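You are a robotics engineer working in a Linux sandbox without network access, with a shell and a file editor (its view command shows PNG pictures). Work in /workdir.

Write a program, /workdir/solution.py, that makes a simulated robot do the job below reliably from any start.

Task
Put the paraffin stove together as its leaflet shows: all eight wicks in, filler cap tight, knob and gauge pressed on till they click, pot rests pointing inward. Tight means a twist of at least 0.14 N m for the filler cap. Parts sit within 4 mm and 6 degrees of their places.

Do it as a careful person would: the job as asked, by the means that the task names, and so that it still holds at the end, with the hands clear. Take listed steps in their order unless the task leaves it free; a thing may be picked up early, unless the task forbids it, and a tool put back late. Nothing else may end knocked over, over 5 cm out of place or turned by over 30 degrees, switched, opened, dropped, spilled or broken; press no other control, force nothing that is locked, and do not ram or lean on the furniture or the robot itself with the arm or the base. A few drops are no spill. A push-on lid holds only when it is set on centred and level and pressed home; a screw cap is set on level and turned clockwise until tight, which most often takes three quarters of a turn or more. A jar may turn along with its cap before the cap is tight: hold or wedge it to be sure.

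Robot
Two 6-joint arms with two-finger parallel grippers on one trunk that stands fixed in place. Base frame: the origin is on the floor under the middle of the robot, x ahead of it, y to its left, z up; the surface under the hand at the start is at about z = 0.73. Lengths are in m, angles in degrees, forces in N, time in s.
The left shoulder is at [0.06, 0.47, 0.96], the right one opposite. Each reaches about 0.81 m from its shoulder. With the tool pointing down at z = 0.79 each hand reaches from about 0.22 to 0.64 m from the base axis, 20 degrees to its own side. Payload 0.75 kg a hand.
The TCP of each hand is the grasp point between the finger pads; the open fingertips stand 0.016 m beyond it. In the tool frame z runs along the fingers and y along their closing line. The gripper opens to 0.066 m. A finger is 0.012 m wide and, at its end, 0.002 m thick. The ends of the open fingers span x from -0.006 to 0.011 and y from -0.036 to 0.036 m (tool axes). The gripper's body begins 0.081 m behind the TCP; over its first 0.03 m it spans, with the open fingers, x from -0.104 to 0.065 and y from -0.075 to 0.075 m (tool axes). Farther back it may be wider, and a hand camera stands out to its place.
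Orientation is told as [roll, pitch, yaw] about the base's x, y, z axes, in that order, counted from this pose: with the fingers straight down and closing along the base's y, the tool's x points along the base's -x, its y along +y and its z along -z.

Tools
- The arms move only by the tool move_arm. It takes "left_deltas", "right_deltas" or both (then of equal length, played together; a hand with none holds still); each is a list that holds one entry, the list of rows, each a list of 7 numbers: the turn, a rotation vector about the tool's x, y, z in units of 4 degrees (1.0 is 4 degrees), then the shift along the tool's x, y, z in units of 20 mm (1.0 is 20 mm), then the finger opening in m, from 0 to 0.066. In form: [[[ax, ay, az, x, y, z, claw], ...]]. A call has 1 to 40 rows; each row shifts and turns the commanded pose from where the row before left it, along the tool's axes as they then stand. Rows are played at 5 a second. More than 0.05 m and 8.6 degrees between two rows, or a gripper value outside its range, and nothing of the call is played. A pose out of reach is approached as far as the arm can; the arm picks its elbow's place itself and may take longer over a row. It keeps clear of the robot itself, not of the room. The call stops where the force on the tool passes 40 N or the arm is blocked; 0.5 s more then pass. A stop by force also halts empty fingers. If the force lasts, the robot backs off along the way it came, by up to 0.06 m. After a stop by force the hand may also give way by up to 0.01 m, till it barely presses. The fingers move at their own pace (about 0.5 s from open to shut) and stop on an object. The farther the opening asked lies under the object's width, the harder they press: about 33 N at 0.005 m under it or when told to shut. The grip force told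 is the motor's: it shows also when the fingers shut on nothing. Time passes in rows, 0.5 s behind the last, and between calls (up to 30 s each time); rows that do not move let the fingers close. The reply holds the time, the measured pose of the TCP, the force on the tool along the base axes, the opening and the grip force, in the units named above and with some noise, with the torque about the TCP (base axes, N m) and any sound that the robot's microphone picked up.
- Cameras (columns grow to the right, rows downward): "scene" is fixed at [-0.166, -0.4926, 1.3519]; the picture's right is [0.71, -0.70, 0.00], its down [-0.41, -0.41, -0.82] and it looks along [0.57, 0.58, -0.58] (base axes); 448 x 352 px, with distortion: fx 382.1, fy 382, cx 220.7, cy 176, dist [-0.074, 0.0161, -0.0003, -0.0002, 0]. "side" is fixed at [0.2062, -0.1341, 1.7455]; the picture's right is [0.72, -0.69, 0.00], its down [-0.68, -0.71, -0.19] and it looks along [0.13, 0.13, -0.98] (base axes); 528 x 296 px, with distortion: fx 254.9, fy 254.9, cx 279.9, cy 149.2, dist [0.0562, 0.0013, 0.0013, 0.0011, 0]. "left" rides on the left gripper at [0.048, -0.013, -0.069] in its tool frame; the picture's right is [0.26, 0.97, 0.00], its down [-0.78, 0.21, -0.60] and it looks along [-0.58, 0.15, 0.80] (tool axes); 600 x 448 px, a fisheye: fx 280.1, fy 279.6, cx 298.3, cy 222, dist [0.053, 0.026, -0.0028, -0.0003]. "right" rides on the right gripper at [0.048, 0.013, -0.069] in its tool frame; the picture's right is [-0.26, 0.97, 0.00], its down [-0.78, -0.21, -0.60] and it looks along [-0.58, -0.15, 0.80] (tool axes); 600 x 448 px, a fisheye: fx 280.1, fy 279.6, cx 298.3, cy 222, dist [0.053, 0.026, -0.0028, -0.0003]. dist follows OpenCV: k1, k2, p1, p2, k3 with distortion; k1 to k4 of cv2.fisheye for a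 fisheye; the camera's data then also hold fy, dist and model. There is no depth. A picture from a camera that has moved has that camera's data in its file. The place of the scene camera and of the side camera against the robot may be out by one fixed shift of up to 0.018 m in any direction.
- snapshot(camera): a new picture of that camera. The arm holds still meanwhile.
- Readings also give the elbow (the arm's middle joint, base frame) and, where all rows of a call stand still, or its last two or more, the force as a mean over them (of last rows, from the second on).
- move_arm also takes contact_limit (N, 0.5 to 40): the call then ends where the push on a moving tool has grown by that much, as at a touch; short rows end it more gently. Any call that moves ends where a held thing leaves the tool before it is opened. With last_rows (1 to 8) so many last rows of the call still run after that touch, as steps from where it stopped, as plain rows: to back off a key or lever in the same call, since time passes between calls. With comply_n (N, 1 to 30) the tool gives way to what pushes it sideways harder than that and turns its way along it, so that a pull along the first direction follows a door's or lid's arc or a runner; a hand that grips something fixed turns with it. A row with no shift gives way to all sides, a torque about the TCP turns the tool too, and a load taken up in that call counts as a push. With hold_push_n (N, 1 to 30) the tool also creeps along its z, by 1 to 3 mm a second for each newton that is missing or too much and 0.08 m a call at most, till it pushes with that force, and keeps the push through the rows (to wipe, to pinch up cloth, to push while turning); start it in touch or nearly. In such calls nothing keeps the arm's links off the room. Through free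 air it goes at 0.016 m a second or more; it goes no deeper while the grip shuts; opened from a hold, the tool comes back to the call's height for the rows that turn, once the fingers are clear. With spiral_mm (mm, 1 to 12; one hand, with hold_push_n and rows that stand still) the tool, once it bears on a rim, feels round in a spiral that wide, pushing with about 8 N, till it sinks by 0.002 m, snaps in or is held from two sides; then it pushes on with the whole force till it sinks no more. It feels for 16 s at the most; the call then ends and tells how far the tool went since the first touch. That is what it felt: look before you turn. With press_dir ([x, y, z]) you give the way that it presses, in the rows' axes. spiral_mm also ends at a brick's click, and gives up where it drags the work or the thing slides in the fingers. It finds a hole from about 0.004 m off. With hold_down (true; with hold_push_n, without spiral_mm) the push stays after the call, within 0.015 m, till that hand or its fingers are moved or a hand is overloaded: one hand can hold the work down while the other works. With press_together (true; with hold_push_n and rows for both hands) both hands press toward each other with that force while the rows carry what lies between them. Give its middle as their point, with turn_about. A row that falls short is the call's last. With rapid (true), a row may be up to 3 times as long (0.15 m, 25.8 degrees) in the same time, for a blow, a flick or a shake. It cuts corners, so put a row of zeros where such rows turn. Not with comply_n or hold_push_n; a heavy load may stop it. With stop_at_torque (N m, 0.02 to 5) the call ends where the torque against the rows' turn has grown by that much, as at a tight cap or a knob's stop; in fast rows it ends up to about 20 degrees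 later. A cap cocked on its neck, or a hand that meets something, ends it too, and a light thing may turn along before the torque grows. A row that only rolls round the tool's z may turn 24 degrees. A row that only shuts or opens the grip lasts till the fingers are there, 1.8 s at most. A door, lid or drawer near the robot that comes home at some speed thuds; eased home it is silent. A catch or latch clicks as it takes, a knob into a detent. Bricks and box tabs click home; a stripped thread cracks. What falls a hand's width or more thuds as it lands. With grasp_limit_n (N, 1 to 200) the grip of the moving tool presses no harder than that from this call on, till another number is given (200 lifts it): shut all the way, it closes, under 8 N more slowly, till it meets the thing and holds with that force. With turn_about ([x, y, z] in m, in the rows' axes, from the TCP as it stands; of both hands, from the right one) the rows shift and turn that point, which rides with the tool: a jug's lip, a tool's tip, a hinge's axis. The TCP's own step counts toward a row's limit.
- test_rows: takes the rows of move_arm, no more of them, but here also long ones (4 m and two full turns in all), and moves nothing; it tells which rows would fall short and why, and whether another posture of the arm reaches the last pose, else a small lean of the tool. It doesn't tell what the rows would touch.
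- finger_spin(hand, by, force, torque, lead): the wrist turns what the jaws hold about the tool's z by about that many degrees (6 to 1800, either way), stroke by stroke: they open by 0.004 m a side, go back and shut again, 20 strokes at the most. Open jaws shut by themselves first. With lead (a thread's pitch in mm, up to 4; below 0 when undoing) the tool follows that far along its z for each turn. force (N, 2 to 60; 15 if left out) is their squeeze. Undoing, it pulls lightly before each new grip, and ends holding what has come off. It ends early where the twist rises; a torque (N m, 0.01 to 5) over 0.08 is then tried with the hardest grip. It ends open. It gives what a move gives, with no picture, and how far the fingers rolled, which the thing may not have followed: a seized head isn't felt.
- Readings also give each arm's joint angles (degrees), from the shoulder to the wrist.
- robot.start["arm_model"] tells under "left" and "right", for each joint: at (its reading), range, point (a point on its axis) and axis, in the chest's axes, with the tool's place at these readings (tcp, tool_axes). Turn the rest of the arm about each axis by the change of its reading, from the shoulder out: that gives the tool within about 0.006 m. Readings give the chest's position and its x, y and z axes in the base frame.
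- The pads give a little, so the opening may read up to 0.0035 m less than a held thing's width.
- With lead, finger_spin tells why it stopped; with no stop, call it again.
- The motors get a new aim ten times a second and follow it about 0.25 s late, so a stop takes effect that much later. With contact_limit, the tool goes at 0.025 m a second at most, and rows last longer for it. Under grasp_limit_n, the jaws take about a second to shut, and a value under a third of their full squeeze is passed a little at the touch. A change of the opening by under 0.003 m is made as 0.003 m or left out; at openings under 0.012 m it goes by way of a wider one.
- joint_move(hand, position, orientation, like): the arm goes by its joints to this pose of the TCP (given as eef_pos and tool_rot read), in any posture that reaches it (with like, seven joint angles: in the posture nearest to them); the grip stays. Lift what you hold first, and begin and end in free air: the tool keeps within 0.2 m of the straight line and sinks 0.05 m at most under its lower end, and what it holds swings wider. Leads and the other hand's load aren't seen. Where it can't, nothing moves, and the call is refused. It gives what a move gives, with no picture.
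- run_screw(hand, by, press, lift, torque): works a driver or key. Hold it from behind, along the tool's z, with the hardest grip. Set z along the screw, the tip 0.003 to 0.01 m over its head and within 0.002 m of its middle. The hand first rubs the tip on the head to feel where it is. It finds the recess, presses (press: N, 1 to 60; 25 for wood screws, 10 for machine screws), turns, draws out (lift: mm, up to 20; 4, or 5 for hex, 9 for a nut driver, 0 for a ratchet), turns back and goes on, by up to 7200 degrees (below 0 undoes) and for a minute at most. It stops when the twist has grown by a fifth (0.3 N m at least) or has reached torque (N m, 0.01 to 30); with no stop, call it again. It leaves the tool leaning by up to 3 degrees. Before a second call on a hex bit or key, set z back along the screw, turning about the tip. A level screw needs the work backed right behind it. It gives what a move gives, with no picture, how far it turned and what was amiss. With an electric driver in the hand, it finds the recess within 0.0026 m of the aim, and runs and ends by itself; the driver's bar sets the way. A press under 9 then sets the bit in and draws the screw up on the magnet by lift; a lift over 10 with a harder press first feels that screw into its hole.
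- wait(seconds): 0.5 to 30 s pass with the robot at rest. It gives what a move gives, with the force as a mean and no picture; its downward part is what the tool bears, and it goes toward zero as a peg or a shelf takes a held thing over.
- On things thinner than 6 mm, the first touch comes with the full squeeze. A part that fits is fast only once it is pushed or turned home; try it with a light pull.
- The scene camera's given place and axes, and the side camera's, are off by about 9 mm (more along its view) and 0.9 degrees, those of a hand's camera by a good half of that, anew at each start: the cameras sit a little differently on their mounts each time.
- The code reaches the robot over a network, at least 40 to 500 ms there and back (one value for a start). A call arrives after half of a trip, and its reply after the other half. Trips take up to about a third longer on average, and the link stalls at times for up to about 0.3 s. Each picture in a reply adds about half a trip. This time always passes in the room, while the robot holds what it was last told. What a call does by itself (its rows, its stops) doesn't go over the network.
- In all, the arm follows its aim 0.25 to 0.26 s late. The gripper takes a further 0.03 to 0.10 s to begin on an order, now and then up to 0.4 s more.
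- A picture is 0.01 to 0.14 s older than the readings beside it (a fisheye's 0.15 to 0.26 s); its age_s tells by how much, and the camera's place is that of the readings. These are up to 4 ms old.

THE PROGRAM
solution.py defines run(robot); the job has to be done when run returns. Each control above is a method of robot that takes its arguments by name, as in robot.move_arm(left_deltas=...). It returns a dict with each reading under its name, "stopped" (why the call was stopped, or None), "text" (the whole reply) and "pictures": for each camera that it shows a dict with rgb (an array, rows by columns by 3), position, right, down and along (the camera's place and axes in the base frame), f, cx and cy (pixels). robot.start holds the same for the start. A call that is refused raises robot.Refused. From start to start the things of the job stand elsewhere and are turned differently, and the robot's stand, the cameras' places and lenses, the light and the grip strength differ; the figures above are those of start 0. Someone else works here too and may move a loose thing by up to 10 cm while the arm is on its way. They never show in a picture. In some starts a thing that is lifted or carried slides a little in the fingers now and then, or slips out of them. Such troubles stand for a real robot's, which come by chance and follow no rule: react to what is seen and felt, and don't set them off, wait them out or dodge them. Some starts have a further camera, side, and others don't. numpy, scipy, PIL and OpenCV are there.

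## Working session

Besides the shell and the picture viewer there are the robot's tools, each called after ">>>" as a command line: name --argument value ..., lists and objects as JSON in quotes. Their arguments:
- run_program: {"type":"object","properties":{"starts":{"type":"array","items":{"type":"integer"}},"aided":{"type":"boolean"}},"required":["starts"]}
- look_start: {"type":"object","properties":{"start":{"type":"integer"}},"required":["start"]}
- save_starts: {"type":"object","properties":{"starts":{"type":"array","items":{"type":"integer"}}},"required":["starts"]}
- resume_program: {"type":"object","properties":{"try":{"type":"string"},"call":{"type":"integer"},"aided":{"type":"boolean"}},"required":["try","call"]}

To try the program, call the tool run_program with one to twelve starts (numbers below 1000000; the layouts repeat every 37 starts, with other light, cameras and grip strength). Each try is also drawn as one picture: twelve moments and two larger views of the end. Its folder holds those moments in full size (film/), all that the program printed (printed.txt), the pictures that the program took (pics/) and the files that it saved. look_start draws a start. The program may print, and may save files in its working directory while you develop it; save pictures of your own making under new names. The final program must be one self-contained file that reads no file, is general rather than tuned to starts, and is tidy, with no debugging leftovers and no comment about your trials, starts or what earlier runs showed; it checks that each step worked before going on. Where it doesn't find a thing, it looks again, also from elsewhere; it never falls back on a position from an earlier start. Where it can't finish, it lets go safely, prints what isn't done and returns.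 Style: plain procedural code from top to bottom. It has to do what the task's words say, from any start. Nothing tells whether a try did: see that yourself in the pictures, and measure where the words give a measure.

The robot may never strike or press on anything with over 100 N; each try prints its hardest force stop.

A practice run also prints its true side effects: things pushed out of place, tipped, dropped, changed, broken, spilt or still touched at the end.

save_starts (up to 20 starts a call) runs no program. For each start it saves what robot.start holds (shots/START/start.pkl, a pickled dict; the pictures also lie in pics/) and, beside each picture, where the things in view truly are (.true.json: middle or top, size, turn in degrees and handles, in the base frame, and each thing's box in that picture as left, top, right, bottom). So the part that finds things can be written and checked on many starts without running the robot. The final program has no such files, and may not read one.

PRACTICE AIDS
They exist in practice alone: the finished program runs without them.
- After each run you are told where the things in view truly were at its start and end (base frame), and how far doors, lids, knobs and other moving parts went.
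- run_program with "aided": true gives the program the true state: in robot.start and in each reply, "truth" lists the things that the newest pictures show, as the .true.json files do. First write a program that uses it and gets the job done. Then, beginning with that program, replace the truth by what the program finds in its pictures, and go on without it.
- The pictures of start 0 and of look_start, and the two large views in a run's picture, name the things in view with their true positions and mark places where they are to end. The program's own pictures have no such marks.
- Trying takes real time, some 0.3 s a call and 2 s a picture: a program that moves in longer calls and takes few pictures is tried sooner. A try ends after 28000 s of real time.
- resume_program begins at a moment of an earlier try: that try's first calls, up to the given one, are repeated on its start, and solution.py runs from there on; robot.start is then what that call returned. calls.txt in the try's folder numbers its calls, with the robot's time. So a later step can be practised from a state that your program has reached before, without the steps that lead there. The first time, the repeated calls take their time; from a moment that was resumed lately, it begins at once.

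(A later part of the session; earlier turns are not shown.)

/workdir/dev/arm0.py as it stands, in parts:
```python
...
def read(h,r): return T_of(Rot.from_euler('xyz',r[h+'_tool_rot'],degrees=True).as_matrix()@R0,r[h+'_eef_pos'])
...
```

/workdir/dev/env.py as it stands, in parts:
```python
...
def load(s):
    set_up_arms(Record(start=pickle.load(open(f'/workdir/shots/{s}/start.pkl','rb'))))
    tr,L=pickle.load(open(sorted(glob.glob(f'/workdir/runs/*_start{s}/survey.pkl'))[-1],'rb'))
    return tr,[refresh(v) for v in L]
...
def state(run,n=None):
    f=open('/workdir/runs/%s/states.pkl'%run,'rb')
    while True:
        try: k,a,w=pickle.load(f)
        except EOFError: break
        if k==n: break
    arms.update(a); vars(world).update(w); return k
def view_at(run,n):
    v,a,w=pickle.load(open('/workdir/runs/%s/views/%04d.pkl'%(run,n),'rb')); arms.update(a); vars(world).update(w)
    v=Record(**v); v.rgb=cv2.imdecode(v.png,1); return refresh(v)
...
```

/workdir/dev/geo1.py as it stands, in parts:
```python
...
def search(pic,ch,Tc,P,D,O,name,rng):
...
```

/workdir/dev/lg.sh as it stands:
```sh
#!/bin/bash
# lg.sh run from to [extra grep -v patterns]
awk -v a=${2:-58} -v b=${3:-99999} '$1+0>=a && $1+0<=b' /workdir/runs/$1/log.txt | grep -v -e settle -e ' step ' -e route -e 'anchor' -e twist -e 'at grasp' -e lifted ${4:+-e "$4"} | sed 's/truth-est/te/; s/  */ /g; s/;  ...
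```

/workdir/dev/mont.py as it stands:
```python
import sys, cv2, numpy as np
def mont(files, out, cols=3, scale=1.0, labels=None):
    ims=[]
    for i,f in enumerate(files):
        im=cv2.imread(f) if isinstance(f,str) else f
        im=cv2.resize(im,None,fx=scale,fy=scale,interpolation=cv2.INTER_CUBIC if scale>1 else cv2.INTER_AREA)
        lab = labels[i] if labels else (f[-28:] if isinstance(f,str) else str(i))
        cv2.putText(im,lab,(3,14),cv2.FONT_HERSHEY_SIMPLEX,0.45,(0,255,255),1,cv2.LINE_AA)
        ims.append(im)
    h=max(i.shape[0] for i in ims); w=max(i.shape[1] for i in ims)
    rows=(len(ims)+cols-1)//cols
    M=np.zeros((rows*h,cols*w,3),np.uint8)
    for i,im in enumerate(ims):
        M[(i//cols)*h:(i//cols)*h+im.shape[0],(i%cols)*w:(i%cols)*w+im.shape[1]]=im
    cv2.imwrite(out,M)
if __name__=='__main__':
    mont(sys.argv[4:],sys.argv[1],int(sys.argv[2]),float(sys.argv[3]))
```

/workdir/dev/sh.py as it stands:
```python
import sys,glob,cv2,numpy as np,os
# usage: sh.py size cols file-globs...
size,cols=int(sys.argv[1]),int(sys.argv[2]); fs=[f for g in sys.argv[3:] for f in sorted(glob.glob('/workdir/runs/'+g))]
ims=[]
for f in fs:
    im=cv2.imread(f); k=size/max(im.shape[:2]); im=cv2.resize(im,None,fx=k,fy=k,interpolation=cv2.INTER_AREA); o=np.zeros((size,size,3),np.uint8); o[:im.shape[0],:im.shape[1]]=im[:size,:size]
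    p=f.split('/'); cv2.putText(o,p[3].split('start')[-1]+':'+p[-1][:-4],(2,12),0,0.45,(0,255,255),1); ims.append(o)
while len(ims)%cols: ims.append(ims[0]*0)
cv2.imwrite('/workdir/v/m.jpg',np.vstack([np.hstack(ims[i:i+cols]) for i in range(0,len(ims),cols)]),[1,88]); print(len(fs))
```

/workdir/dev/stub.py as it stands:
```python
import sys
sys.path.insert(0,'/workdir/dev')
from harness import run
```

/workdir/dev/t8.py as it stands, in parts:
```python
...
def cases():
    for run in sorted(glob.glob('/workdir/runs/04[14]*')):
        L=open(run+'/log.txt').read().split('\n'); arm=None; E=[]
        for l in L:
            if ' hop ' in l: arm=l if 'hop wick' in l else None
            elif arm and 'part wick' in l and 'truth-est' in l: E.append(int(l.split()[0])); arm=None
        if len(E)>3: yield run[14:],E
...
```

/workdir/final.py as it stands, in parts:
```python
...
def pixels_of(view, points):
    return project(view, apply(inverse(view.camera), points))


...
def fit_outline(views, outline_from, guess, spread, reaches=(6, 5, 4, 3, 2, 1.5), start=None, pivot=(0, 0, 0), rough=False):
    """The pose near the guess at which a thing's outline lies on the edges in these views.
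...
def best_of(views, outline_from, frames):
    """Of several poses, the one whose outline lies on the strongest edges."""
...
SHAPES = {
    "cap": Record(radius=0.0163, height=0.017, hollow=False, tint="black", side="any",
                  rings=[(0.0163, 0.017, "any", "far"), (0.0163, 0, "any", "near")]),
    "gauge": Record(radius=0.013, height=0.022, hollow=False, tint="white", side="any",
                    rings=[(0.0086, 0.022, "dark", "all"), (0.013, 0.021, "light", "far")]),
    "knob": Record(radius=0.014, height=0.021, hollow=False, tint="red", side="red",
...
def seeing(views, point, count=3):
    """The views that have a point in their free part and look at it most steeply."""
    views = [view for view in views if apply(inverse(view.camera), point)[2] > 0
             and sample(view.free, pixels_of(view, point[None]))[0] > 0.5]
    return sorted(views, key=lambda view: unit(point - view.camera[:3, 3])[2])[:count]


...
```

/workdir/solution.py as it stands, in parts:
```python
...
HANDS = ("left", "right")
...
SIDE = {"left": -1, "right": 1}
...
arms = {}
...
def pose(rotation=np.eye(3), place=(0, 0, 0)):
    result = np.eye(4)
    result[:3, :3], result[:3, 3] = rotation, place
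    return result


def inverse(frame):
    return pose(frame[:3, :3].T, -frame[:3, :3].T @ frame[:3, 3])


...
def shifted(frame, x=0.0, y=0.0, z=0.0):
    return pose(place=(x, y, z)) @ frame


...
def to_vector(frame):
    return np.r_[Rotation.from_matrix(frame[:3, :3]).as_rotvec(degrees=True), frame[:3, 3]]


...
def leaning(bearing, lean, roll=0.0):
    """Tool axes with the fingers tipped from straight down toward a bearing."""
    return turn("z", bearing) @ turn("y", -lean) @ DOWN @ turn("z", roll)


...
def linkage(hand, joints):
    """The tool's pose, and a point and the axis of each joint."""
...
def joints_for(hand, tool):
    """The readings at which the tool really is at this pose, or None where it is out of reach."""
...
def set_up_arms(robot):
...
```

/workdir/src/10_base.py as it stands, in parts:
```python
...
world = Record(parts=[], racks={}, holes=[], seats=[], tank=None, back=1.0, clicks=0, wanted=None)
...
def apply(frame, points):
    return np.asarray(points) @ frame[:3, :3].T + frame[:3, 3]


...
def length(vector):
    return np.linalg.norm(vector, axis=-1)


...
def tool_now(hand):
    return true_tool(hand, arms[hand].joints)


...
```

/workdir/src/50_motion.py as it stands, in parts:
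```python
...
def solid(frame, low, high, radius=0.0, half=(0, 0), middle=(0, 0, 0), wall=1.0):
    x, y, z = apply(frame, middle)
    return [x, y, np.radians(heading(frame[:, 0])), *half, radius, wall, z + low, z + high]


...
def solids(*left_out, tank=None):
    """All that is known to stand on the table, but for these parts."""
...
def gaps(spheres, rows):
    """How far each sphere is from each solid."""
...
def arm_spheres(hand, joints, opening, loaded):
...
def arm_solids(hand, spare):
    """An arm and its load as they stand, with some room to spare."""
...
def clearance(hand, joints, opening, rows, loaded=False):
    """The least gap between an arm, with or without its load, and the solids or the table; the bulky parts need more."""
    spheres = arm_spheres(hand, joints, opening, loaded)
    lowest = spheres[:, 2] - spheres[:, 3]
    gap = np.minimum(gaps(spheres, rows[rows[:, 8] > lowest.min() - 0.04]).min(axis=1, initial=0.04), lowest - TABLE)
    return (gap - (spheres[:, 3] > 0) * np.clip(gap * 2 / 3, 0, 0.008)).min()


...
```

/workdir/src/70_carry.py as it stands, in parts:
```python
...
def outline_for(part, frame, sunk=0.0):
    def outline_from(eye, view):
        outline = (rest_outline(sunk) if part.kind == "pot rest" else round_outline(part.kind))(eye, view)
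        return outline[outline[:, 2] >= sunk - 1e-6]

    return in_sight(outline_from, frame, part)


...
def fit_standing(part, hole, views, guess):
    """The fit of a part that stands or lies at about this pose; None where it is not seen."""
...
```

```bash
cd /workdir; grep -c "robot's body\|other arm\|out of reach" runs/04[458]_*/texts.txt | grep -v ":0"; grep -h "out of reach\|would meet\|longer" runs/04[458]_*/texts.txt | sed 's/[0-9.]\+/N/g' | cut -c1-200 | sort | uniq -c | sort -rn | head -20; t() { awk -v n="$2" '/^# /{p=($2==n)} p' runs/$1/texts.txt | grep -v "right_\|torque\|chest\|elbow\|mean\|grip_force" | cut -c1-260; }; for n in 319 320 321 322; do t 048_start65 $n; done; dev/lg.sh 048_start65 305 324
```

```text
runs/044_start44/texts.txt:5
runs/045_start47/texts.txt:1
runs/048_start58/texts.txt:2
runs/048_start65/texts.txt:2
      6 right hand out of reach, approached as far as the arm can: row N (row N: the arm would meet the robot's body; short by N m and N degrees)
      2 left hand out of reach, approached as far as the arm can: row N (row N: the arm would meet the robot's body; short by N m and N degrees)
      1 right hand out of reach, approached as far as the arm can: row N (row N: the arm can't take that pose from this posture; short by N m and N degrees)
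# 319 move_arm {} clock: 690.7
left_eef_pos: [0.2647, 0.122, 0.7561]
left_tool_rot: [0.2, 10.5, -150.2]
left_wrist_force: [0.8, 1.0, 0.3]
left_grip_width: 0.0254
left_joint angles: [64.7, 32.3, 0.0, 107.5, -15.9, 41.9, -73.5]
left joints allow a turn about the tool's z of: [0.0, -30.0]
# 320 move_arm {} clock: 692.4
left_eef_pos: [0.2646, 0.122, 0.7561]
left_tool_rot: [0.2, 10.5, -150.1]
left_wrist_force: [-0.1, 0.6, -0.2]
left_grip_width: 0.0254
left_joint angles: [64.7, 32.3, 0.0, 107.5, -15.9, 41.9, -73.5]
left joints allow a turn about the tool's z of: [0.0, -30.0]
# 321 move_arm {} clock: 693.9
left_eef_pos: [0.2652, 0.1221, 0.7562]
left_tool_rot: [0.3, 10.7, -150.1]
left_wrist_force: [-1.0, 1.7, 0.9]
left_grip_width: 0.0384
left_joint angles: [64.7, 32.3, 0.0, 107.5, -16.2, 41.9, -73.2]
left joints allow a turn about the tool's z of: [0.0, -30.0]
# 322 move_arm {} clock: 699.3
left_eef_pos: [0.2666, 0.11, 1.0484]
left_tool_rot: [-12.2, 16.1, -157.0]
left_wrist_force: [-2.3, 6.6, -3.5]
left_grip_width: 0.0384
left_joint angles: [67.6, 19.1, 0.0, 68.6, -16.2, 104.6, -90.1]
left joints allow a turn about the tool's z of: [80.0, -260.0]
 320 lowered in 49 [-1.5 3.3 3.5] mouth 0.0 [-0.1 0.6 -0.2]
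 323 part gauge 1.00/49 [-0. 0. -0. 2.1 -1.8 0. ] 
```

```bash
cd /workdir; awk '$1+0>=262 && $1+0<=323' runs/048_start65/log.txt | sed 's/truth-est/te/; s/  */ /g' | cut -c1-150 | awk 'NR<16 || NR>56'; grep -B22 "robot's body" runs/044_start44/texts.txt runs/045_start47/texts.txt runs/048_start65/texts.txt | grep "^[^ ]*# \|eef_pos\|tool_rot\|body" | sed 's/^runs.//; s/.texts.txt//' | cut -c1-200 | head -70
```

```text
 262 part gauge 0.98/49 [ 0. -0. 0. -0.093 0.081 -0.104] 
 263 settle 0 [-0.907 0.226 -0.038]
 264 at grasp [ 0.121 -0.153 -0.045 0.551 -0.448 0.99 ]
 265 width 0.0254
 266 lifted, width 0.0254
 266 route 2 legs 95 tried cost 0.40
 269 load gauge 0.79/27 [-1.6 1. 0. 0.1 -0.5 0.4] 
 271 step [-0.5 1.1 8.5] [-0.1 -0.7 1.9]
 272 step [-0.6 1.6 8.2] [ 0.2 -1.3 2. ]
 273 step [-0.8 2.1 7.9] [ 0.1 -1.2 1.7]
 274 step [-0.9 2.4 7.6] [ 1. -1.2 1.1]
 275 step [-1. 2.6 7.4] [-0.1 0.6 2.3]
 276 step [-1. 2.4 7. ] [-1.2 1.1 1.5]
 277 step [-1. 2.4 6.9] [-0.2 1.8 1.5]
 278 step [-1. 2.4 6.8] [-0.1 1.3 1.5]
 320 step [-1.5 3.3 3.5] [-0.1 0.6 -0.2]
 320 lowered in 49 [-1.5 3.3 3.5] mouth 0.0 [-0.1 0.6 -0.2]
 323 part gauge 1.00/49 [-0. 0. -0. 2.1 -1.8 0. ] 
044_start44-# 176 move_arm {} clock: 461.3
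044_start44-left_eef_pos: [0.2434, 0.4048, 1.0829]
044_start44-left_tool_rot: [2.1, -2.9, -2.4]
044_start44-right_eef_pos: [0.2561, 0.0487, 0.7797]
044_start44-right_tool_rot: [0.7, -19.1, 27.5]
044_start44:right hand out of reach, approached as far as the arm can: row 1 (row 1: the arm would meet the robot's body; short by 0.008 m and 1.0 degrees)
044_start44-# 177 move_arm {} clock: 462.7
044_start44-left_eef_pos: [0.2434, 0.4048, 1.0829]
044_start44-left_tool_rot: [2.1, -2.9, -2.4]
044_start44-right_eef_pos: [0.2564, 0.049, 0.7796]
044_start44-right_tool_rot: [0.8, -19.2, 27.5]
044_start44:right hand out of reach, approached as far as the arm can: row 2 (row 2: the arm would meet the robot's body; short by 0.003 m and 0.0 degrees)
044_start44-# 178 move_arm {} clock: 464.1
044_start44-left_eef_pos: [0.2434, 0.4048, 1.0829]
044_start44-left_tool_rot: [2.1, -2.9, -2.4]
044_start44-right_eef_pos: [0.2568, 0.0497, 0.7795]
044_start44-right_tool_rot: [0.9, -19.3, 27.5]
044_start44:right hand out of reach, approached as far as the arm can: row 2 (row 2: the arm would meet the robot's body; short by 0.004 m and 0.0 degrees)
044_start44-# 179 move_arm {} clock: 465.5
044_start44-left_eef_pos: [0.2434, 0.4048, 1.0829]
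044_start44-left_tool_rot: [2.1, -2.9, -2.4]
044_start44-right_eef_pos: [0.2569, 0.0498, 0.7794]
044_start44-right_tool_rot: [0.9, -19.3, 27.5]
044_start44:right hand out of reach, approached as far as the arm can: row 2 (row 2: the arm would meet the robot's body; short by 0.004 m and 0.0 degrees)
044_start44-# 181 move_arm {} clock: 469.2
044_start44-left_eef_pos: [0.2434, 0.4048, 1.0829]
044_start44-left_tool_rot: [2.1, -2.9, -2.4]
044_start44-right_eef_pos: [0.2569, 0.0499, 0.7791]
044_start44-right_tool_rot: [0.9, -19.3, 27.6]
044_start44:right hand out of reach, approached as far as the arm can: row 2 (row 2: the arm would meet the robot's body; short by 0.003 m and 0.0 degrees)
048_start65-right_eef_pos: [0.2432, -0.3993, 1.081]
048_start65-right_tool_rot: [-0.3, -2.5, -2.4]
048_start65-# 270 move_arm {} clock: 605.1
048_start65-left_eef_pos: [0.2651, 0.1191, 0.7622]
048_start65-left_tool_rot: [0.7, 10.6, -150.5]
048_start65:left hand out of reach, approached as far as the arm can: row 4 (row 4: the arm would meet the robot's body; short by 0.003 m and 0.0 degrees)
048_start65-# 330 move_arm {} clock: 719.7
048_start65-left_eef_pos: [0.239, 0.4055, 1.0779]
048_start65-left_tool_rot: [2.0, 0.9, 1.2]
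048_start65-right_eef_pos: [0.2509, 0.1247, 0.772]
048_start65-right_tool_rot: [1.3, -22.5, 43.7]
048_start65:right hand out of reach, approached as far as the arm can: row 2 (row 2: the arm would meet the robot's body; short by 0.004 m and 0.0 degrees)
```

```bash
cd /workdir; python3 - <<'E'
import cv2,glob
fs=['start0/pics/000_side.png','start0/pics/000_scene.png']+[glob.glob(f'shots/{s}/pics/*scene.png')[0] for s in (11,20,28)]
ims=[cv2.resize(cv2.imread(f),None,fx=1.3,fy=1.3) for f in fs]
import numpy as np
H=max(i.shape[0] for i in ims); W=max(i.shape[1] for i in ims)
P=[np.pad(i,((0,H-i.shape[0]),(0,W-i.shape[1]),(0,0))) for i in ims[:4]]
cv2.imwrite('v/m.jpg',np.vstack([np.hstack(P[:2]),np.hstack(P[2:])]))
E
```

```text
(no output)
```

View /workdir/v/m.jpg

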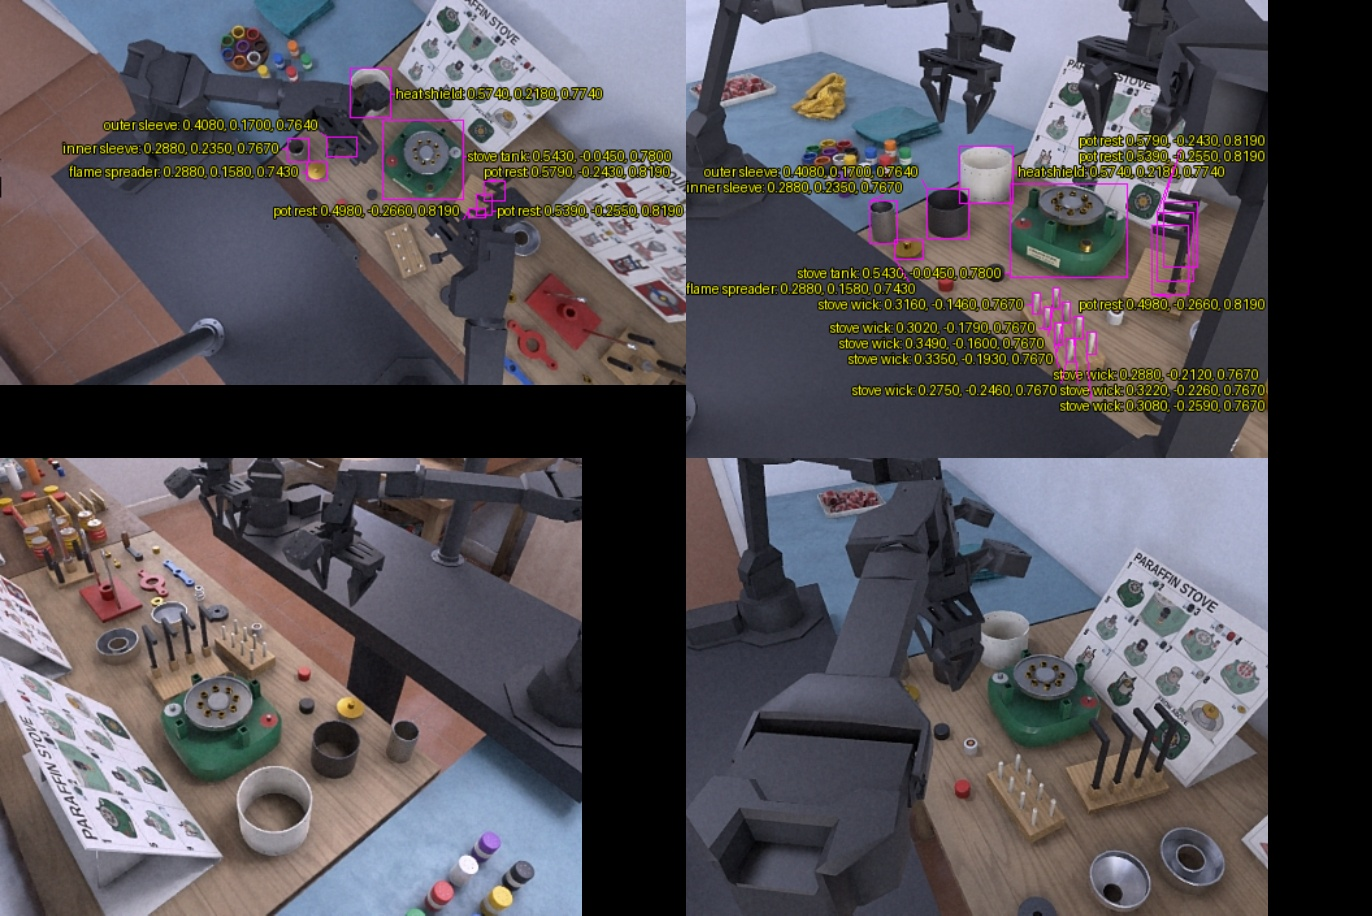

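```bash
cd /workdir; cp dev/stub.py solution.py; cat > dev/main.py <<'E'
def main(robot):
    set_up_arms(robot); out=[]
    for hand in HANDS:
        for y,z,bearing,lean,roll in [(y,z,b,l,r) for y in (0.0,0.2*-SIDE[hand]) for z in (0.755,0.8,0.86) for b,l,r in [(0,0,0),(0,0,90),(0,0,150*-SIDE[hand]),(0,0,150*SIDE[hand]),(0,20,0),(0,40,0),(0,60,0),(40*SIDE[hand],20,0),(40*SIDE[hand],40,0),(40*SIDE[hand],20,150*SIDE[hand]),(60*SIDE[hand],50,0)]]:
            first=pose(leaning(bearing,lean,roll),[0.36,y,z]); tools=[shifted(first,x=-0.005*k) for k in range(39)]
            if joints_for(hand,first) is None: continue
            frames=[linkage(hand,arms[hand].aim)[0]]+tools
            rows=[(to_vector(inverse(a)@b)/[4,4,4,.02,.02,.02]).tolist()+[0.04] for a,b in zip(frames,frames[1:])]
            try: r=robot.r.test_rows(**{hand+'_deltas':[rows]})
            except robot.Refused as e: print('refused',e); continue
            out.append((hand,(y,z,bearing,lean,roll),tools,r['text'] if isinstance(r,dict) else str(r)))
    pickle.dump(out,open('probe.pkl','wb')); print(len(out)); print(out[4][1],out[4][3][:600])
E
```

```text
(no output)
```

>>> run_program --starts '[0]' --aided true

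```text
start 0: the program ran to its end; ended at 22 s after 104 calls; force stops 0; side effects: none; picture: runs/049_start0/film.png
truly, at the start (base frame, m): stove tank middle [0.543, -0.045, 0.78], turned -81.0 degrees; stove wick middle [0.316, -0.146, 0.767], turned -22.0 degrees; stove wick middle [0.349, -0.16, 0.767], turned -22.0 degrees; stove wick middle [0.302, -0.179, 0.767], turned -22.0 degrees; stove wick middle [0.335, -0.193, 0.767], turned -22.0 degrees; stove wick middle [0.288, -0.212, 0.767], turned -22.0 degrees; stove wick middle [0.322, -0.226, 0.767], turned -22.0 degrees; stove wick middle [0.275, -0.246, 0.767], turned -22.0 degrees; stove wick middle [0.308, -0.259, 0.767], turned -22.0 degrees; inner sleeve middle [0.288, 0.235, 0.767], turned -102.0 degrees; outer sleeve middle [0.408, 0.17, 0.764], turned 109.0 degrees; heat shield middle [0.574, 0.218, 0.774], turned -134.0 degrees; flame spreader middle [0.288, 0.158, 0.743], turned -2.0 degrees; pot rest middle [0.498, -0.266, 0.819], turned -75.0 degrees; pot rest middle [0.539, -0.255, 0.819], turned -75.0 degrees; pot rest middle [0.579, -0.243, 0.819], turned -75.0 degrees
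truly, at the end (base frame, m): stove tank middle [0.543, -0.045, 0.78], turned -81.0 degrees; stove wick middle [0.316, -0.146, 0.767], turned -22.0 degrees; stove wick middle [0.349, -0.16, 0.767], turned -22.0 degrees; stove wick middle [0.302, -0.179, 0.767], turned -22.0 degrees; stove wick middle [0.335, -0.193, 0.767], turned -22.0 degrees; stove wick middle [0.288, -0.212, 0.767], turned -22.0 degrees; stove wick middle [0.322, -0.226, 0.767], turned -22.0 degrees; stove wick middle [0.275, -0.246, 0.767], turned -22.0 degrees; stove wick middle [0.308, -0.259, 0.767], turned -22.0 degrees; inner sleeve middle [0.288, 0.235, 0.767], turned -102.0 degrees; outer sleeve middle [0.408, 0.17, 0.764], turned 109.0 degrees; heat shield middle [0.574, 0.218, 0.774], turned -134.0 degrees; flame spreader middle [0.288, 0.158, 0.743], turned -2.0 degrees; pot rest middle [0.498, -0.266, 0.819], turned -75.0 degrees; pot rest middle [0.539, -0.255, 0.819], turned -75.0 degrees; pot rest middle [0.579, -0.243, 0.819], turned -75.0 degrees
102
(0.0, 0.755, 0, 20, 0) left hand would fall short: row 21, 22, 23, 24, 25, 26, 27, 28, 29, 30, 31, 32, 33, 34, 35, 36, 37, 38, 39 (row 21: the arm would meet the robot's body; short by 0.008 m and 0.0 degrees; no clear posture reaches the last pose from here)
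calls 2 clock 1.8 cpu 0
```

```bash
cd /workdir; cat > dev/t11.py <<'E'
exec(open('/workdir/dev/env.py').read())
import re
state('048_start56',100)
for a in arms.values(): a.offset=np.zeros(6); a.shift=np.zeros(3); a.load=None
D=[]
for hand,way,tools,text in pickle.load(open('/workdir/runs/049_start0/probe.pkl','rb')):
    m=re.search(r"\(row (\d+): ([^;]*); short by ([\d.]+)",text)
    if m and 'body' in m[2]:
        k=int(m[1])-1; tool=shifted(tools[k],x=float(m[3])); j=joints_for(hand,tool)
        if j is None: continue
        D.append((hand,way,tool,j,True))
    else:
        k=int(m[1])-2 if m else 38
        if k>=0 and joints_for(hand,tools[k]) is not None: D.append((hand,way,tools[k],joints_for(hand,tools[k]),False))
def gap(p,hand,j):
    S=arm_spheres(hand,j,0.04,False); return gaps(S,[solid(pose(place=(p[0]-0.5,0,0)),0,p[1],0,(0.5,2))]).min()
if __name__=='__main__':
    r=least_squares(lambda p:[gap(p,h,j) if hit else min(gap(p,h,j),0) for h,w,t,j,hit in D],[0.17,0.85],loss='soft_l1',f_scale=0.004); print(r.x*1000)
    for h,w,t,j,hit in D:
        if h=='left' and w[0]==0 or abs(gap(r.x,h,j))>0.012 and hit or gap(r.x,h,j)<-0.01: print(h,w,'x %.3f'%t[0,3],hit,'%.0f'%(1000*gap(r.x,h,j)))
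E
python3 dev/t11.py
```

```text
[171.99 833.89]
left (0.0, 0.755, 0, 0, 0) x 0.240 True -6
left (0.0, 0.755, 0, 0, 90) x 0.254 True 8
left (0.0, 0.755, 0, 0, 150) x 0.230 True 3
left (0.0, 0.755, 0, 20, 0) x 0.268 True -2
left (0.0, 0.755, 0, 40, 0) x 0.280 True -12
left (0.0, 0.755, 0, 60, 0) x 0.367 True -12
left (0.0, 0.755, -40, 20, 0) x 0.261 True 0
left (0.0, 0.755, -40, 40, 0) x 0.284 True -2
left (0.0, 0.8, 0, 0, 0) x 0.197 True 4
left (0.0, 0.8, 0, 0, 90) x 0.235 True 20
left (0.0, 0.8, 0, 0, 150) x 0.223 True 12
left (0.0, 0.8, 0, 20, 0) x 0.220 True -2
left (0.0, 0.8, 0, 40, 0) x 0.281 True -4
left (0.0, 0.8, 0, 60, 0) x 0.318 True 2
left (0.0, 0.8, -40, 20, 0) x 0.247 True 1
left (0.0, 0.8, -40, 40, 0) x 0.270 True -2
left (0.0, 0.86, 0, 0, 0) x 0.170 False 10
left (0.0, 0.86, 0, 0, 90) x 0.170 False 10
left (0.0, 0.86, 0, 0, 150) x 0.170 False 10
left (0.0, 0.86, 0, 20, 0) x 0.170 False 8
left (0.0, 0.86, 0, 40, 0) x 0.170 False 8
left (0.0, 0.86, 0, 60, 0) x 0.170 False -2
left (0.0, 0.86, -40, 20, 0) x 0.170 False 8
left (0.0, 0.86, -40, 40, 0) x 0.170 False 8
left (0.2, 0.755, 0, 60, 0) x 0.357 True -18
left (0.2, 0.8, 0, 0, 90) x 0.235 True 20
left (0.2, 0.8, 0, 0, 150) x 0.223 True 12
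right (0.0, 0.755, 0, 40, 0) x 0.280 True -12
right (0.0, 0.755, 0, 60, 0) x 0.369 True -10
right (0.0, 0.8, 0, 0, 90) x 0.235 True 20
right (0.0, 0.8, 0, 0, -150) x 0.223 True 12
right (-0.2, 0.755, 0, 60, 0) x 0.357 True -18
right (-0.2, 0.8, 0, 0, 90) x 0.235 True 20
right (-0.2, 0.8, 0, 0, -150) x 0.223 True 12
```

```bash
cd /workdir; cat >> dev/t11.py <<'E'
    for p in ([0.172,0.834],[0.178,0.84],[0.18,0.845],[0.185,0.84],[0.185,0.845]):
        rows=np.array([solid(pose(place=(p[0]-0.5,0,0)),0,p[1],0,(0.5,0.6))])
        c=np.array([clearance(h,j,0.04,rows) for h,w,t,j,hit in D if hit])*1000; print(p,np.percentile(c,[0,10,50,80,90,100]))
E
python3 dev/t11.py | tail -5; cat dev/t2.py; ls dev/worlds | wc -l
```

```text
[0.172, 0.834] [-17.91  -7.28  -0.79   3.52  12.24  20.01]
[0.178, 0.84] [-25.92 -14.33  -7.66  -1.     4.67  13.09]
[0.18, 0.845] [-31.3  -19.3  -10.5   -3.8    2.67   9.49]
[0.185, 0.84] [-27.   -20.36  -9.78  -5.9    0.     6.09]
[0.185, 0.845] [-32.   -20.8  -13.29  -8.33  -2.33   5.  ]
exec(open('/workdir/dev/env.py').read())
import os
rng=np.random.default_rng(int(os.environ.get('SEED',0)))
def hop(part,way):
    print(' %s:%s%.0f/%d%s'%(part.kind[:2],way.hand[0],way.cost,np.degrees(np.arccos(-way.hold.tool[2,2])),'' if way.station is way.goal else '>'),end='')
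    s=way.station; part.pose=s.pose; part.hole=s if s.depth else None
    if not s.depth: part.pose=shifted(part.pose,*rng.normal(0,0.002,2))
    return True
def pull_tank(shift):
    plan=plan_pull(shift)
    if plan.cost==np.inf: raise Trouble('no hold on tank')
    hand,hold=plan.hand,plan.hold; print(' P%s%d'%(hand[0],np.degrees(np.arccos(-hold.tool[2,2])).round()),end='')
    d=world.tank[:2,:3]@(hold.point*[1,1,0]); yaw=0.5*wrap(heading(shift)-heading(d),180)*min(length(shift)/0.085,1)+rng.normal(0,2)
    move_tank(shifted(world.tank,*shift+rng.normal(0,0.004,2))@pose(turn('z',yaw),hold.point*[1,1,0])@pose(place=-hold.point*[1,1,0]))
def screw_cap(part): plan_screwing(); return True
def survey(): pass
MISHAPS=0; world.robot=Record(Refused=Trouble)
for s in map(int,sys.argv[1:]):
    a,w=pickle.load(open(f'/workdir/dev/worlds/{s}.pkl','rb')); arms.update(a); vars(world).update(w); world.wanted=None; [setattr(p,"fallen",False) for p in world.parts]
    t0=time.time(); print(s,world.tank[:2,3],end='')
    try: assemble()
    except Trouble as e: print(' !!!',e,end='')
    print(' ->',world.tank[:2,3],'(%.0fs)'%(time.time()-t0),flush=True)
24
```

```bash
cd /workdir; dev/lg.sh 048_start58 349 395 | grep -v "part pot" | cut -c1-120 | head -24; dev/lg.sh 048_start59 64 100 | grep again; python3 dev/sh.py 330 4 '048_start60/show/0308_part*' '048_start60/show/0313_part*' '048_start60/show/0352_part*' '048_start60/show/0516_part*'
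```

```text
 351 part wick 0.55/21 [ 0.3 -1.1 -0. 8.6 -5. -0. ] te [2.6 8.8 0. ] tilt 0
 354 width 0.0000
 354 TROUBLE the fingers missed the wick
 388 tank 0.78/1242 [ 0.058 0.006 -0.115 -0.168]
 388 part wick 0.78/89 [ 1.7 -1.3 0. 14.4 -7.1 -0.1] te [-5.4 -4.9 -0. ] tilt 0
 388 part wick 0.82/94 [-0.6 -2.9 -0. 3.8 -2. -0.2] te [-6.6 -3.6 0.2] tilt 0
 388 part wick 0.77/88 [-1.9 -1.9 0. 0.1 -1.5 -0.3] te [-6.2 -3. 0.3] tilt 0
 388 part wick 0.81/92 [ 0.3 -0.7 0. -0.2 2.5 0.1] te [-6. -4.9 -0.1] tilt 0
 388 part wick 0.77/85 [ 2.1 2.7 0. -1.9 1.5 -0.1] te [-5.2 -6.3 0.4] tilt 0
 388 part wick 0.79/90 [-1.3 -0.1 0. 1.4 -3.2 -0.1] te [-6.1 -4.2 0.4] tilt 0
 388 part wick 0.83/95 [-1.4 -3.1 0. 1.5 -0.7 -0.2] te [-6.5 -4.1 0.4] tilt 0
 388 part wick 0.74/84 [-1.8 -0.1 0. -0.8 0.3 0. ] te [-5. -5.1 -0. ] tilt 0
 388 again: inner sleeve [-0.5 1.5]
 388 again: outer sleeve [-1.3 0.7]
 388 again: heat shield [0.5 0.5]
 388 again: flame spreader [0. 2.]
 388 part wick 0.79/150 [ 0.1 -0.2 -0. 1.8 1.7 -0.3] te [-5.5 -5.1 0.2] tilt 0
 388 seat wick 0.43/56 [ 1.4 1.7 -0. 1.1 -4.2 -0.1] te [ -19. -158.1 -49.9] tilt 0
 388 seat wick 0.37/48 [ 0.5 0.3 0. 1.7 -4.5 -0.1] te [ 0.8 -179. -49.9] tilt 0
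 388 seat wick 0.41/43 [ 0.2 0.9 0. 1.7 -2.1 -0.1] te [ 0.2 -204.8 -49.9] tilt 0
 388 seat wick 0.36/44 [ 0.3 0.7 -0. 4.6 -3.8 -0.1] te [ -15.6 -218. -49.9] tilt 0
 388 seat wick 0.44/46 [ 0.4 0.9 -0. 1.3 -7.6 -0. ] te [ 14.5 -218.9 -50. ] tilt 0
 388 seat wick 0.46/41 [ 0.2 1.8 0. 5.4 -7.6 -0.1] te [ 31. -194.7 -49.9] tilt 0
 388 seat wick 0.47/50 [-1.7 0.4 0. 1.5 -1. -0.1] te [ 21.9 -173.9 -49.9] tilt 0
 98 again: cap [-1.3 0.7]
 98 again: gauge [-0. 0.]
 98 again: knob [-1. -1.]
 98 again: inner sleeve [-0.5 -0.5]
 98 again: outer sleeve [ 0.7 -1.3]
 98 again: heat shield [ 0.5 -1.5]
 98 again: flame spreader [-42. -82.]
4
```

View /workdir/v/m.jpg

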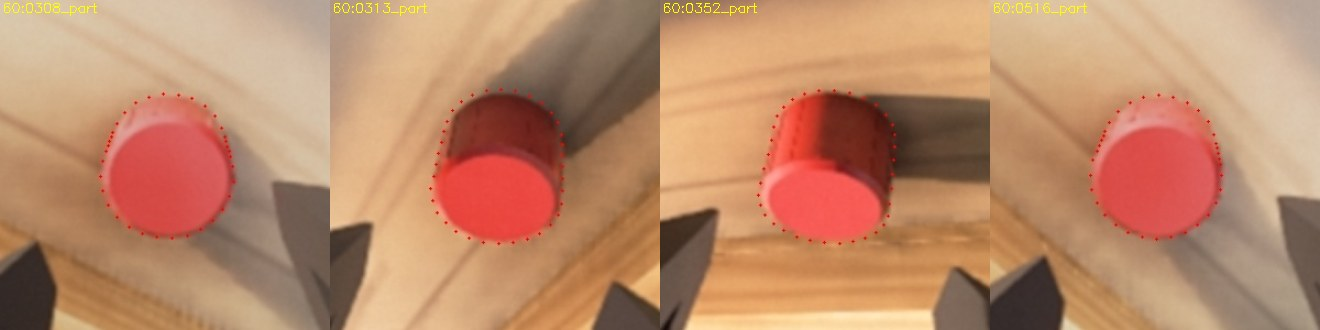

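```bash
cd /workdir; cat > dev/t12.py <<'E'
exec(open('/workdir/dev/env.py').read())
import re,os,copy
V={'now':SHAPES['knob'],
 'any':Record(**{**vars(SHAPES['knob']),'side':'any','rings':[(0.014,0.021,'red','far'),(0.014,0,'any','near')]}),
 'any2':Record(**{**vars(SHAPES['knob']),'radius':0.0137,'side':'any','rings':[(0.0135,0.0208,'any','far'),(0.0137,0,'any','near')]}),
 'any3':Record(**{**vars(SHAPES['knob']),'radius':0.0137,'side':'any','rings':[(0.0135,0.0208,'red','far'),(0.0137,0,'any','near')]})}
R={k:[] for k in V}
def fit_part(part, hole, views, guess, spread, pivot, starts):
    outline_from = outline_for(part, guess, 0)
    firsts = [(best_of(views, outline_from, starts), (4, 3, 2, 2)), (guess, (6, 4, 3, 2, 2)), (guess, (14, 10, 8, 6, 4, 3, 2, 2))]
    return max((fit_outline(views, outline_from, guess, spread, reaches, start, pivot, True) for start, reaches in firsts),
              key=lambda fit: fit.count * fit.share - 200 * length(apply(fit.pose - guess, pivot)))
for f in sorted(glob.glob('/workdir/runs/04[58]_*/log.txt')):
    run=f.split('/')[3]
    for l in open(f):
        m=re.match(r'\s*(\d+)\s+(part|seat) knob',l)
        if m and os.path.exists('/workdir/runs/%s/views/%04d.pkl'%(run,int(m[1]))):
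            v=view_at(run,int(m[1])); part=[p for p in world.parts if p.kind=='knob'][0]
            if m[2]=='seat': continue
            fits={}
            for k,s in V.items():
                SHAPES['knob']=s; fits[k]=fit_standing(part,None,[v],part.pose)
                off=fit_standing(part,None,[v],shifted(part.pose,0.04,0.03))
                R[k].append((fits[k].share,1000*length((fits[k].pose-fits['now'].pose)[:2,3]),off.share))
for k,r in R.items():
    r=np.array(r); print(k,len(r),'share',np.percentile(r[:,0],[0,5,25,50]),'moved',np.percentile(r[:,1],[50,90,100]),'off',np.percentile(r[:,2],[50,90,100]))
E
python3 dev/t12.py;  python3 dev/sh.py 400 3 '048_start58/show/0351_part*'; cp v/m.jpg v/m1.jpg; python3 - <<'E'
import pickle,cv2
v=pickle.load(open('/workdir/runs/048_start58/views/0351.pkl','rb'))[0]; im=cv2.imdecode(v['png'],1)[...,::-1]
a=cv2.imread('/workdir/v/m1.jpg')[:400,:400]; import numpy as np
cv2.imwrite('/workdir/v/m.jpg',np.hstack([im,cv2.resize(a,(448,448))]))
E
```

```text
now 65 share [0.39 0.5  0.83 0.89] moved [0. 0. 0.] off [0.   0.1  0.38]
any 65 share [0.53 0.68 0.86 0.92] moved [0.06 0.16 1.1 ] off [0.13 0.33 0.42]
any2 65 share [0.58 0.76 0.83 0.89] moved [0.14 0.28 1.07] off [0.18 0.47 0.61]
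any3 65 share [0.58 0.69 0.83 0.89] moved [0.13 0.28 1.13] off [0.12 0.36 0.54]
1
```

View /workdir/v/m.jpg

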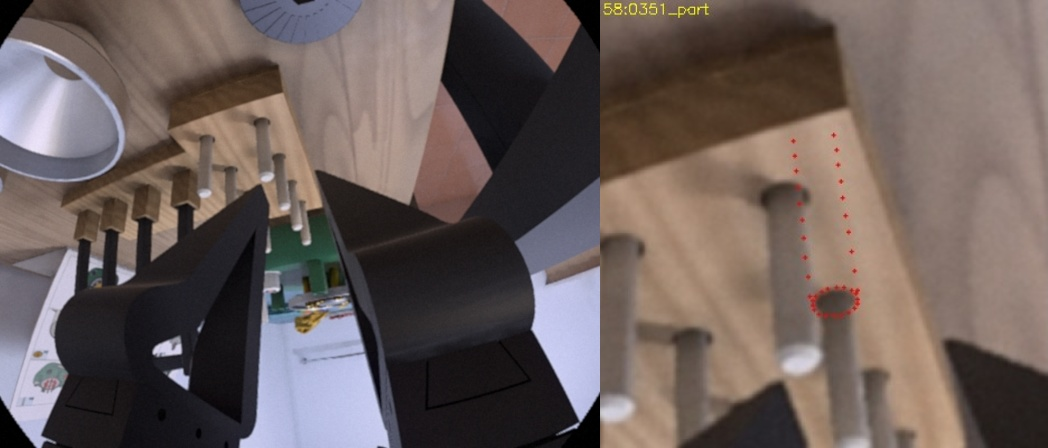

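```bash
cd /workdir; dev/lg.sh 048_start56 845 960 | cut -c1-130 | head -40; cat > dev/t13.py <<'E'
exec(open('/workdir/dev/env.py').read())
state('048_start56',873)
for h in HANDS: print(h,tool_now(h)[:3,3],tool_now(h)[:3,2],arms[h].joints,arms[h].width,arms[h].load)
rows=np.concatenate([solids(), arm_solids('left', 0.025)])
print(clearance('right',arms['right'].joints,0.066,rows,True),clearance('right',arms['right'].joints,0.066,solids(),True))
rows=np.concatenate([solids(), arm_solids('right', 0.025)])
print(clearance('left',arms['left'].joints,0.066,rows,True))
E
python3 dev/t13.py
```

```text
 849 load pot rest 0.65/118 [ 0. -0.1 -0. 1. 0.2 0. ] te [-1.4 3.9 1.8] tilt 1
 849 tank 0.70/117 [-0.4 -1.8 1.2 -0.4]
 871 lowered in 20 [-0.044 0.5 0.261] mouth 39.0 [ 0. -0.8 1.2]
 873 TROUBLE there is no clear way for the right arm
 908 tank 0.63/832 [ 0.5 1.5 -1.1 -0. ]
 908 part pot rest 0.87/288 [-1.7 0.5 -3. -2.9 -1.4 -0.3] te [-1.1 5. 0.8] tilt 3
 908 part pot rest 0.82/223 [-0.8 -0.2 -2.3 2.7 0.1 -0.4] te [0.2 4. 0.9] tilt 3
 908 seat pot rest 0.61/208 [ 0.6 0.7 -0.1 0.2 1.6 -0.2] te [-1.2 3. -0.1] tilt 2
 908 part pot rest 0.23/112 [-0.9 -1.6 -1.1 1.6 -2.8 0. ] te [39. 14.6 -0.3] tilt 3
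 908 part pot rest 0.24/142 [-3.7 -0.2 -5.3 1.1 -6.7 -0.1] te [78.1 23.3 0.6] tilt 3
 908 part pot rest 0.23/124 [ 7.4 3.9 10.6 -10.9 9.6 -0. ] te [52.7 49.6 2.1] tilt 3
 908 part pot rest 0.20/114 [ 1.2 1. 2.2 1.6 -3.2 0.1] te [103.8 54.1 0.9] tilt 3
 908 part pot rest 0.27/166 [ 4. -7.4 -8.5 5.9 12.1 -0. ] te [24.6 59.6 -1.8] tilt 3
 908 part pot rest 0.21/131 [ 3.5 0.1 0.3 -0.6 9.2 -0.1] te [63.8 73.6 0.6] tilt 3
 908 part pot rest 0.18/106 [ 2.4 1.5 10.8 -0.3 4.5 -0. ] te [50.1 37.5 1.1] tilt 3
 908 seat pot rest 0.18/59 [ 0.8 -2. 6.5 0.7 1.3 -0. ] te [-60. 63.3 -0.5] tilt 1
 908 seat pot rest 0.22/101 [-0.2 0.2 0.6 12.2 6. -0.1] te [-50.5 67.9 -0.4] tilt 2
 908 part pot rest 0.57/236 [ 0.4 0.5 -0.2 0.5 1.6 -1.1] te [-1.4 3. 0.7] tilt 2
 908 part pot rest 0.33/34 [-0. 0. -1. -0.9 1.4 0.1] te [152.9 100.7 110.4] tilt 1
 908 part pot rest 0.42/153 [-0.5 1.3 -1.4 -1.1 9.1 2.8] te [ 154.3 -148.7 59.2] tilt 2
 908 part pot rest 0.37/121 [ 0.5 5.2 -0.7 -9.6 -7.8 5.1] te [ 157.7 -184.9 73.1] tilt 2
 908 part pot rest 0.47/174 [ 0.5 -3.2 -0.5 -1. 10.3 -3.8] te [ 154.7 -168.4 63.1] tilt 2
 908 part pot rest 0.45/147 [ 0.5 3.6 -1.7 4.7 -7.6 -8.6] te [ 155.5 -203.2 67.5] tilt 2
 908 again: pot rest [0.346 0.283 0.786] [-0.01 -0.026 1. ] True
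 910 hop pot rest left cost 4.1 [0.002 0. 0.134] lean 0 from [0.346 0.283] to [0.345 0.283] goal [0.345 0.283]
 917 tank 0.65/567 [ 0.41 -0.161 0.188 -0.132]
 917 seat pot rest 0.75/290 [ 0.2 1. -0.1 -0.6 1.8 -0.9] te [-1.2 2.7 0.7] tilt 2
 919 tank 0.65/695 [ 0.041 -0.029 -0.02 -0.148]
 919 seat pot rest 0.72/373 [ 0.1 1.1 -0.3 -0.8 1.6 -1.1] te [-1.2 2.6 0.9] tilt 2
 922 width 0.0094
 924 watch 58 0.18
 932 load pot rest 0.61/152 [ 0. -0.8 0. 2. 0.2 0.2] te [-1.3 3.5 0.6] tilt 1
 932 tank 0.72/408 [ 0.133 -0.321 -0.203 -0.806]
 956 lowered in 22 [ 0.854 -0.742 -0.801] mouth 39.0 [ 1. -0.9 4.1]
left [0.35 0.24 0.97] [-0.03  0.64 -0.77] [ 51.38  23.13  84.96 -26.84 105.19 144.29] 0.0221 None
right [0.18 0.17 1.06] [ 0.73  0.41 -0.55] [ 93.42  47.24  33.16 -51.96  74.    29.67] 0.066 None
0.02088855266876919 0.032
0.030234969227267323
```

```bash
cd /workdir; cat > /tmp/v.py <<'E'
exec(open('/workdir/dev/env.py').read())
ims=[]
for run,lo,hi,P in [('048_start57',611,700,np.array([0.321,0.284,0.756]))]:
    V=[view_at(run,int(f[-8:-4])) for f in sorted(glob.glob('/workdir/runs/%s/views/*.pkl'%run)) if lo<=int(f[-8:-4])<=hi]
    for v in seeing(V,P,8):
        u=pixels_of(v,P[None])[0].astype(int); im=np.pad(v.rgb,((80,80),(80,80),(0,0)))[u[1]:u[1]+160,u[0]:u[0]+160,::-1]; ims.append(cv2.resize(im,None,fx=2,fy=2,interpolation=cv2.INTER_CUBIC))
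cv2.imwrite('/workdir/v/m.jpg',np.vstack([np.hstack(ims[:4]),np.hstack(ims[4:8])]))
E
python3 /tmp/v.py; grep -l "inner sleeve.*tilt [89][0-9]" runs/*/log.txt; grep -c DROP runs/04[34]_*/log.txt | grep -v ":0"
```

```text
runs/044_start1000/log.txt
runs/044_start1002/log.txt
runs/044_start1003/log.txt
runs/048_start57/log.txt
runs/043_start101/log.txt:1
runs/043_start102/log.txt:1
runs/043_start103/log.txt:2
runs/043_start104/log.txt:1
runs/043_start105/log.txt:1
runs/044_start1000/log.txt:1
runs/044_start1001/log.txt:6
runs/044_start1002/log.txt:2
runs/044_start1003/log.txt:2
```

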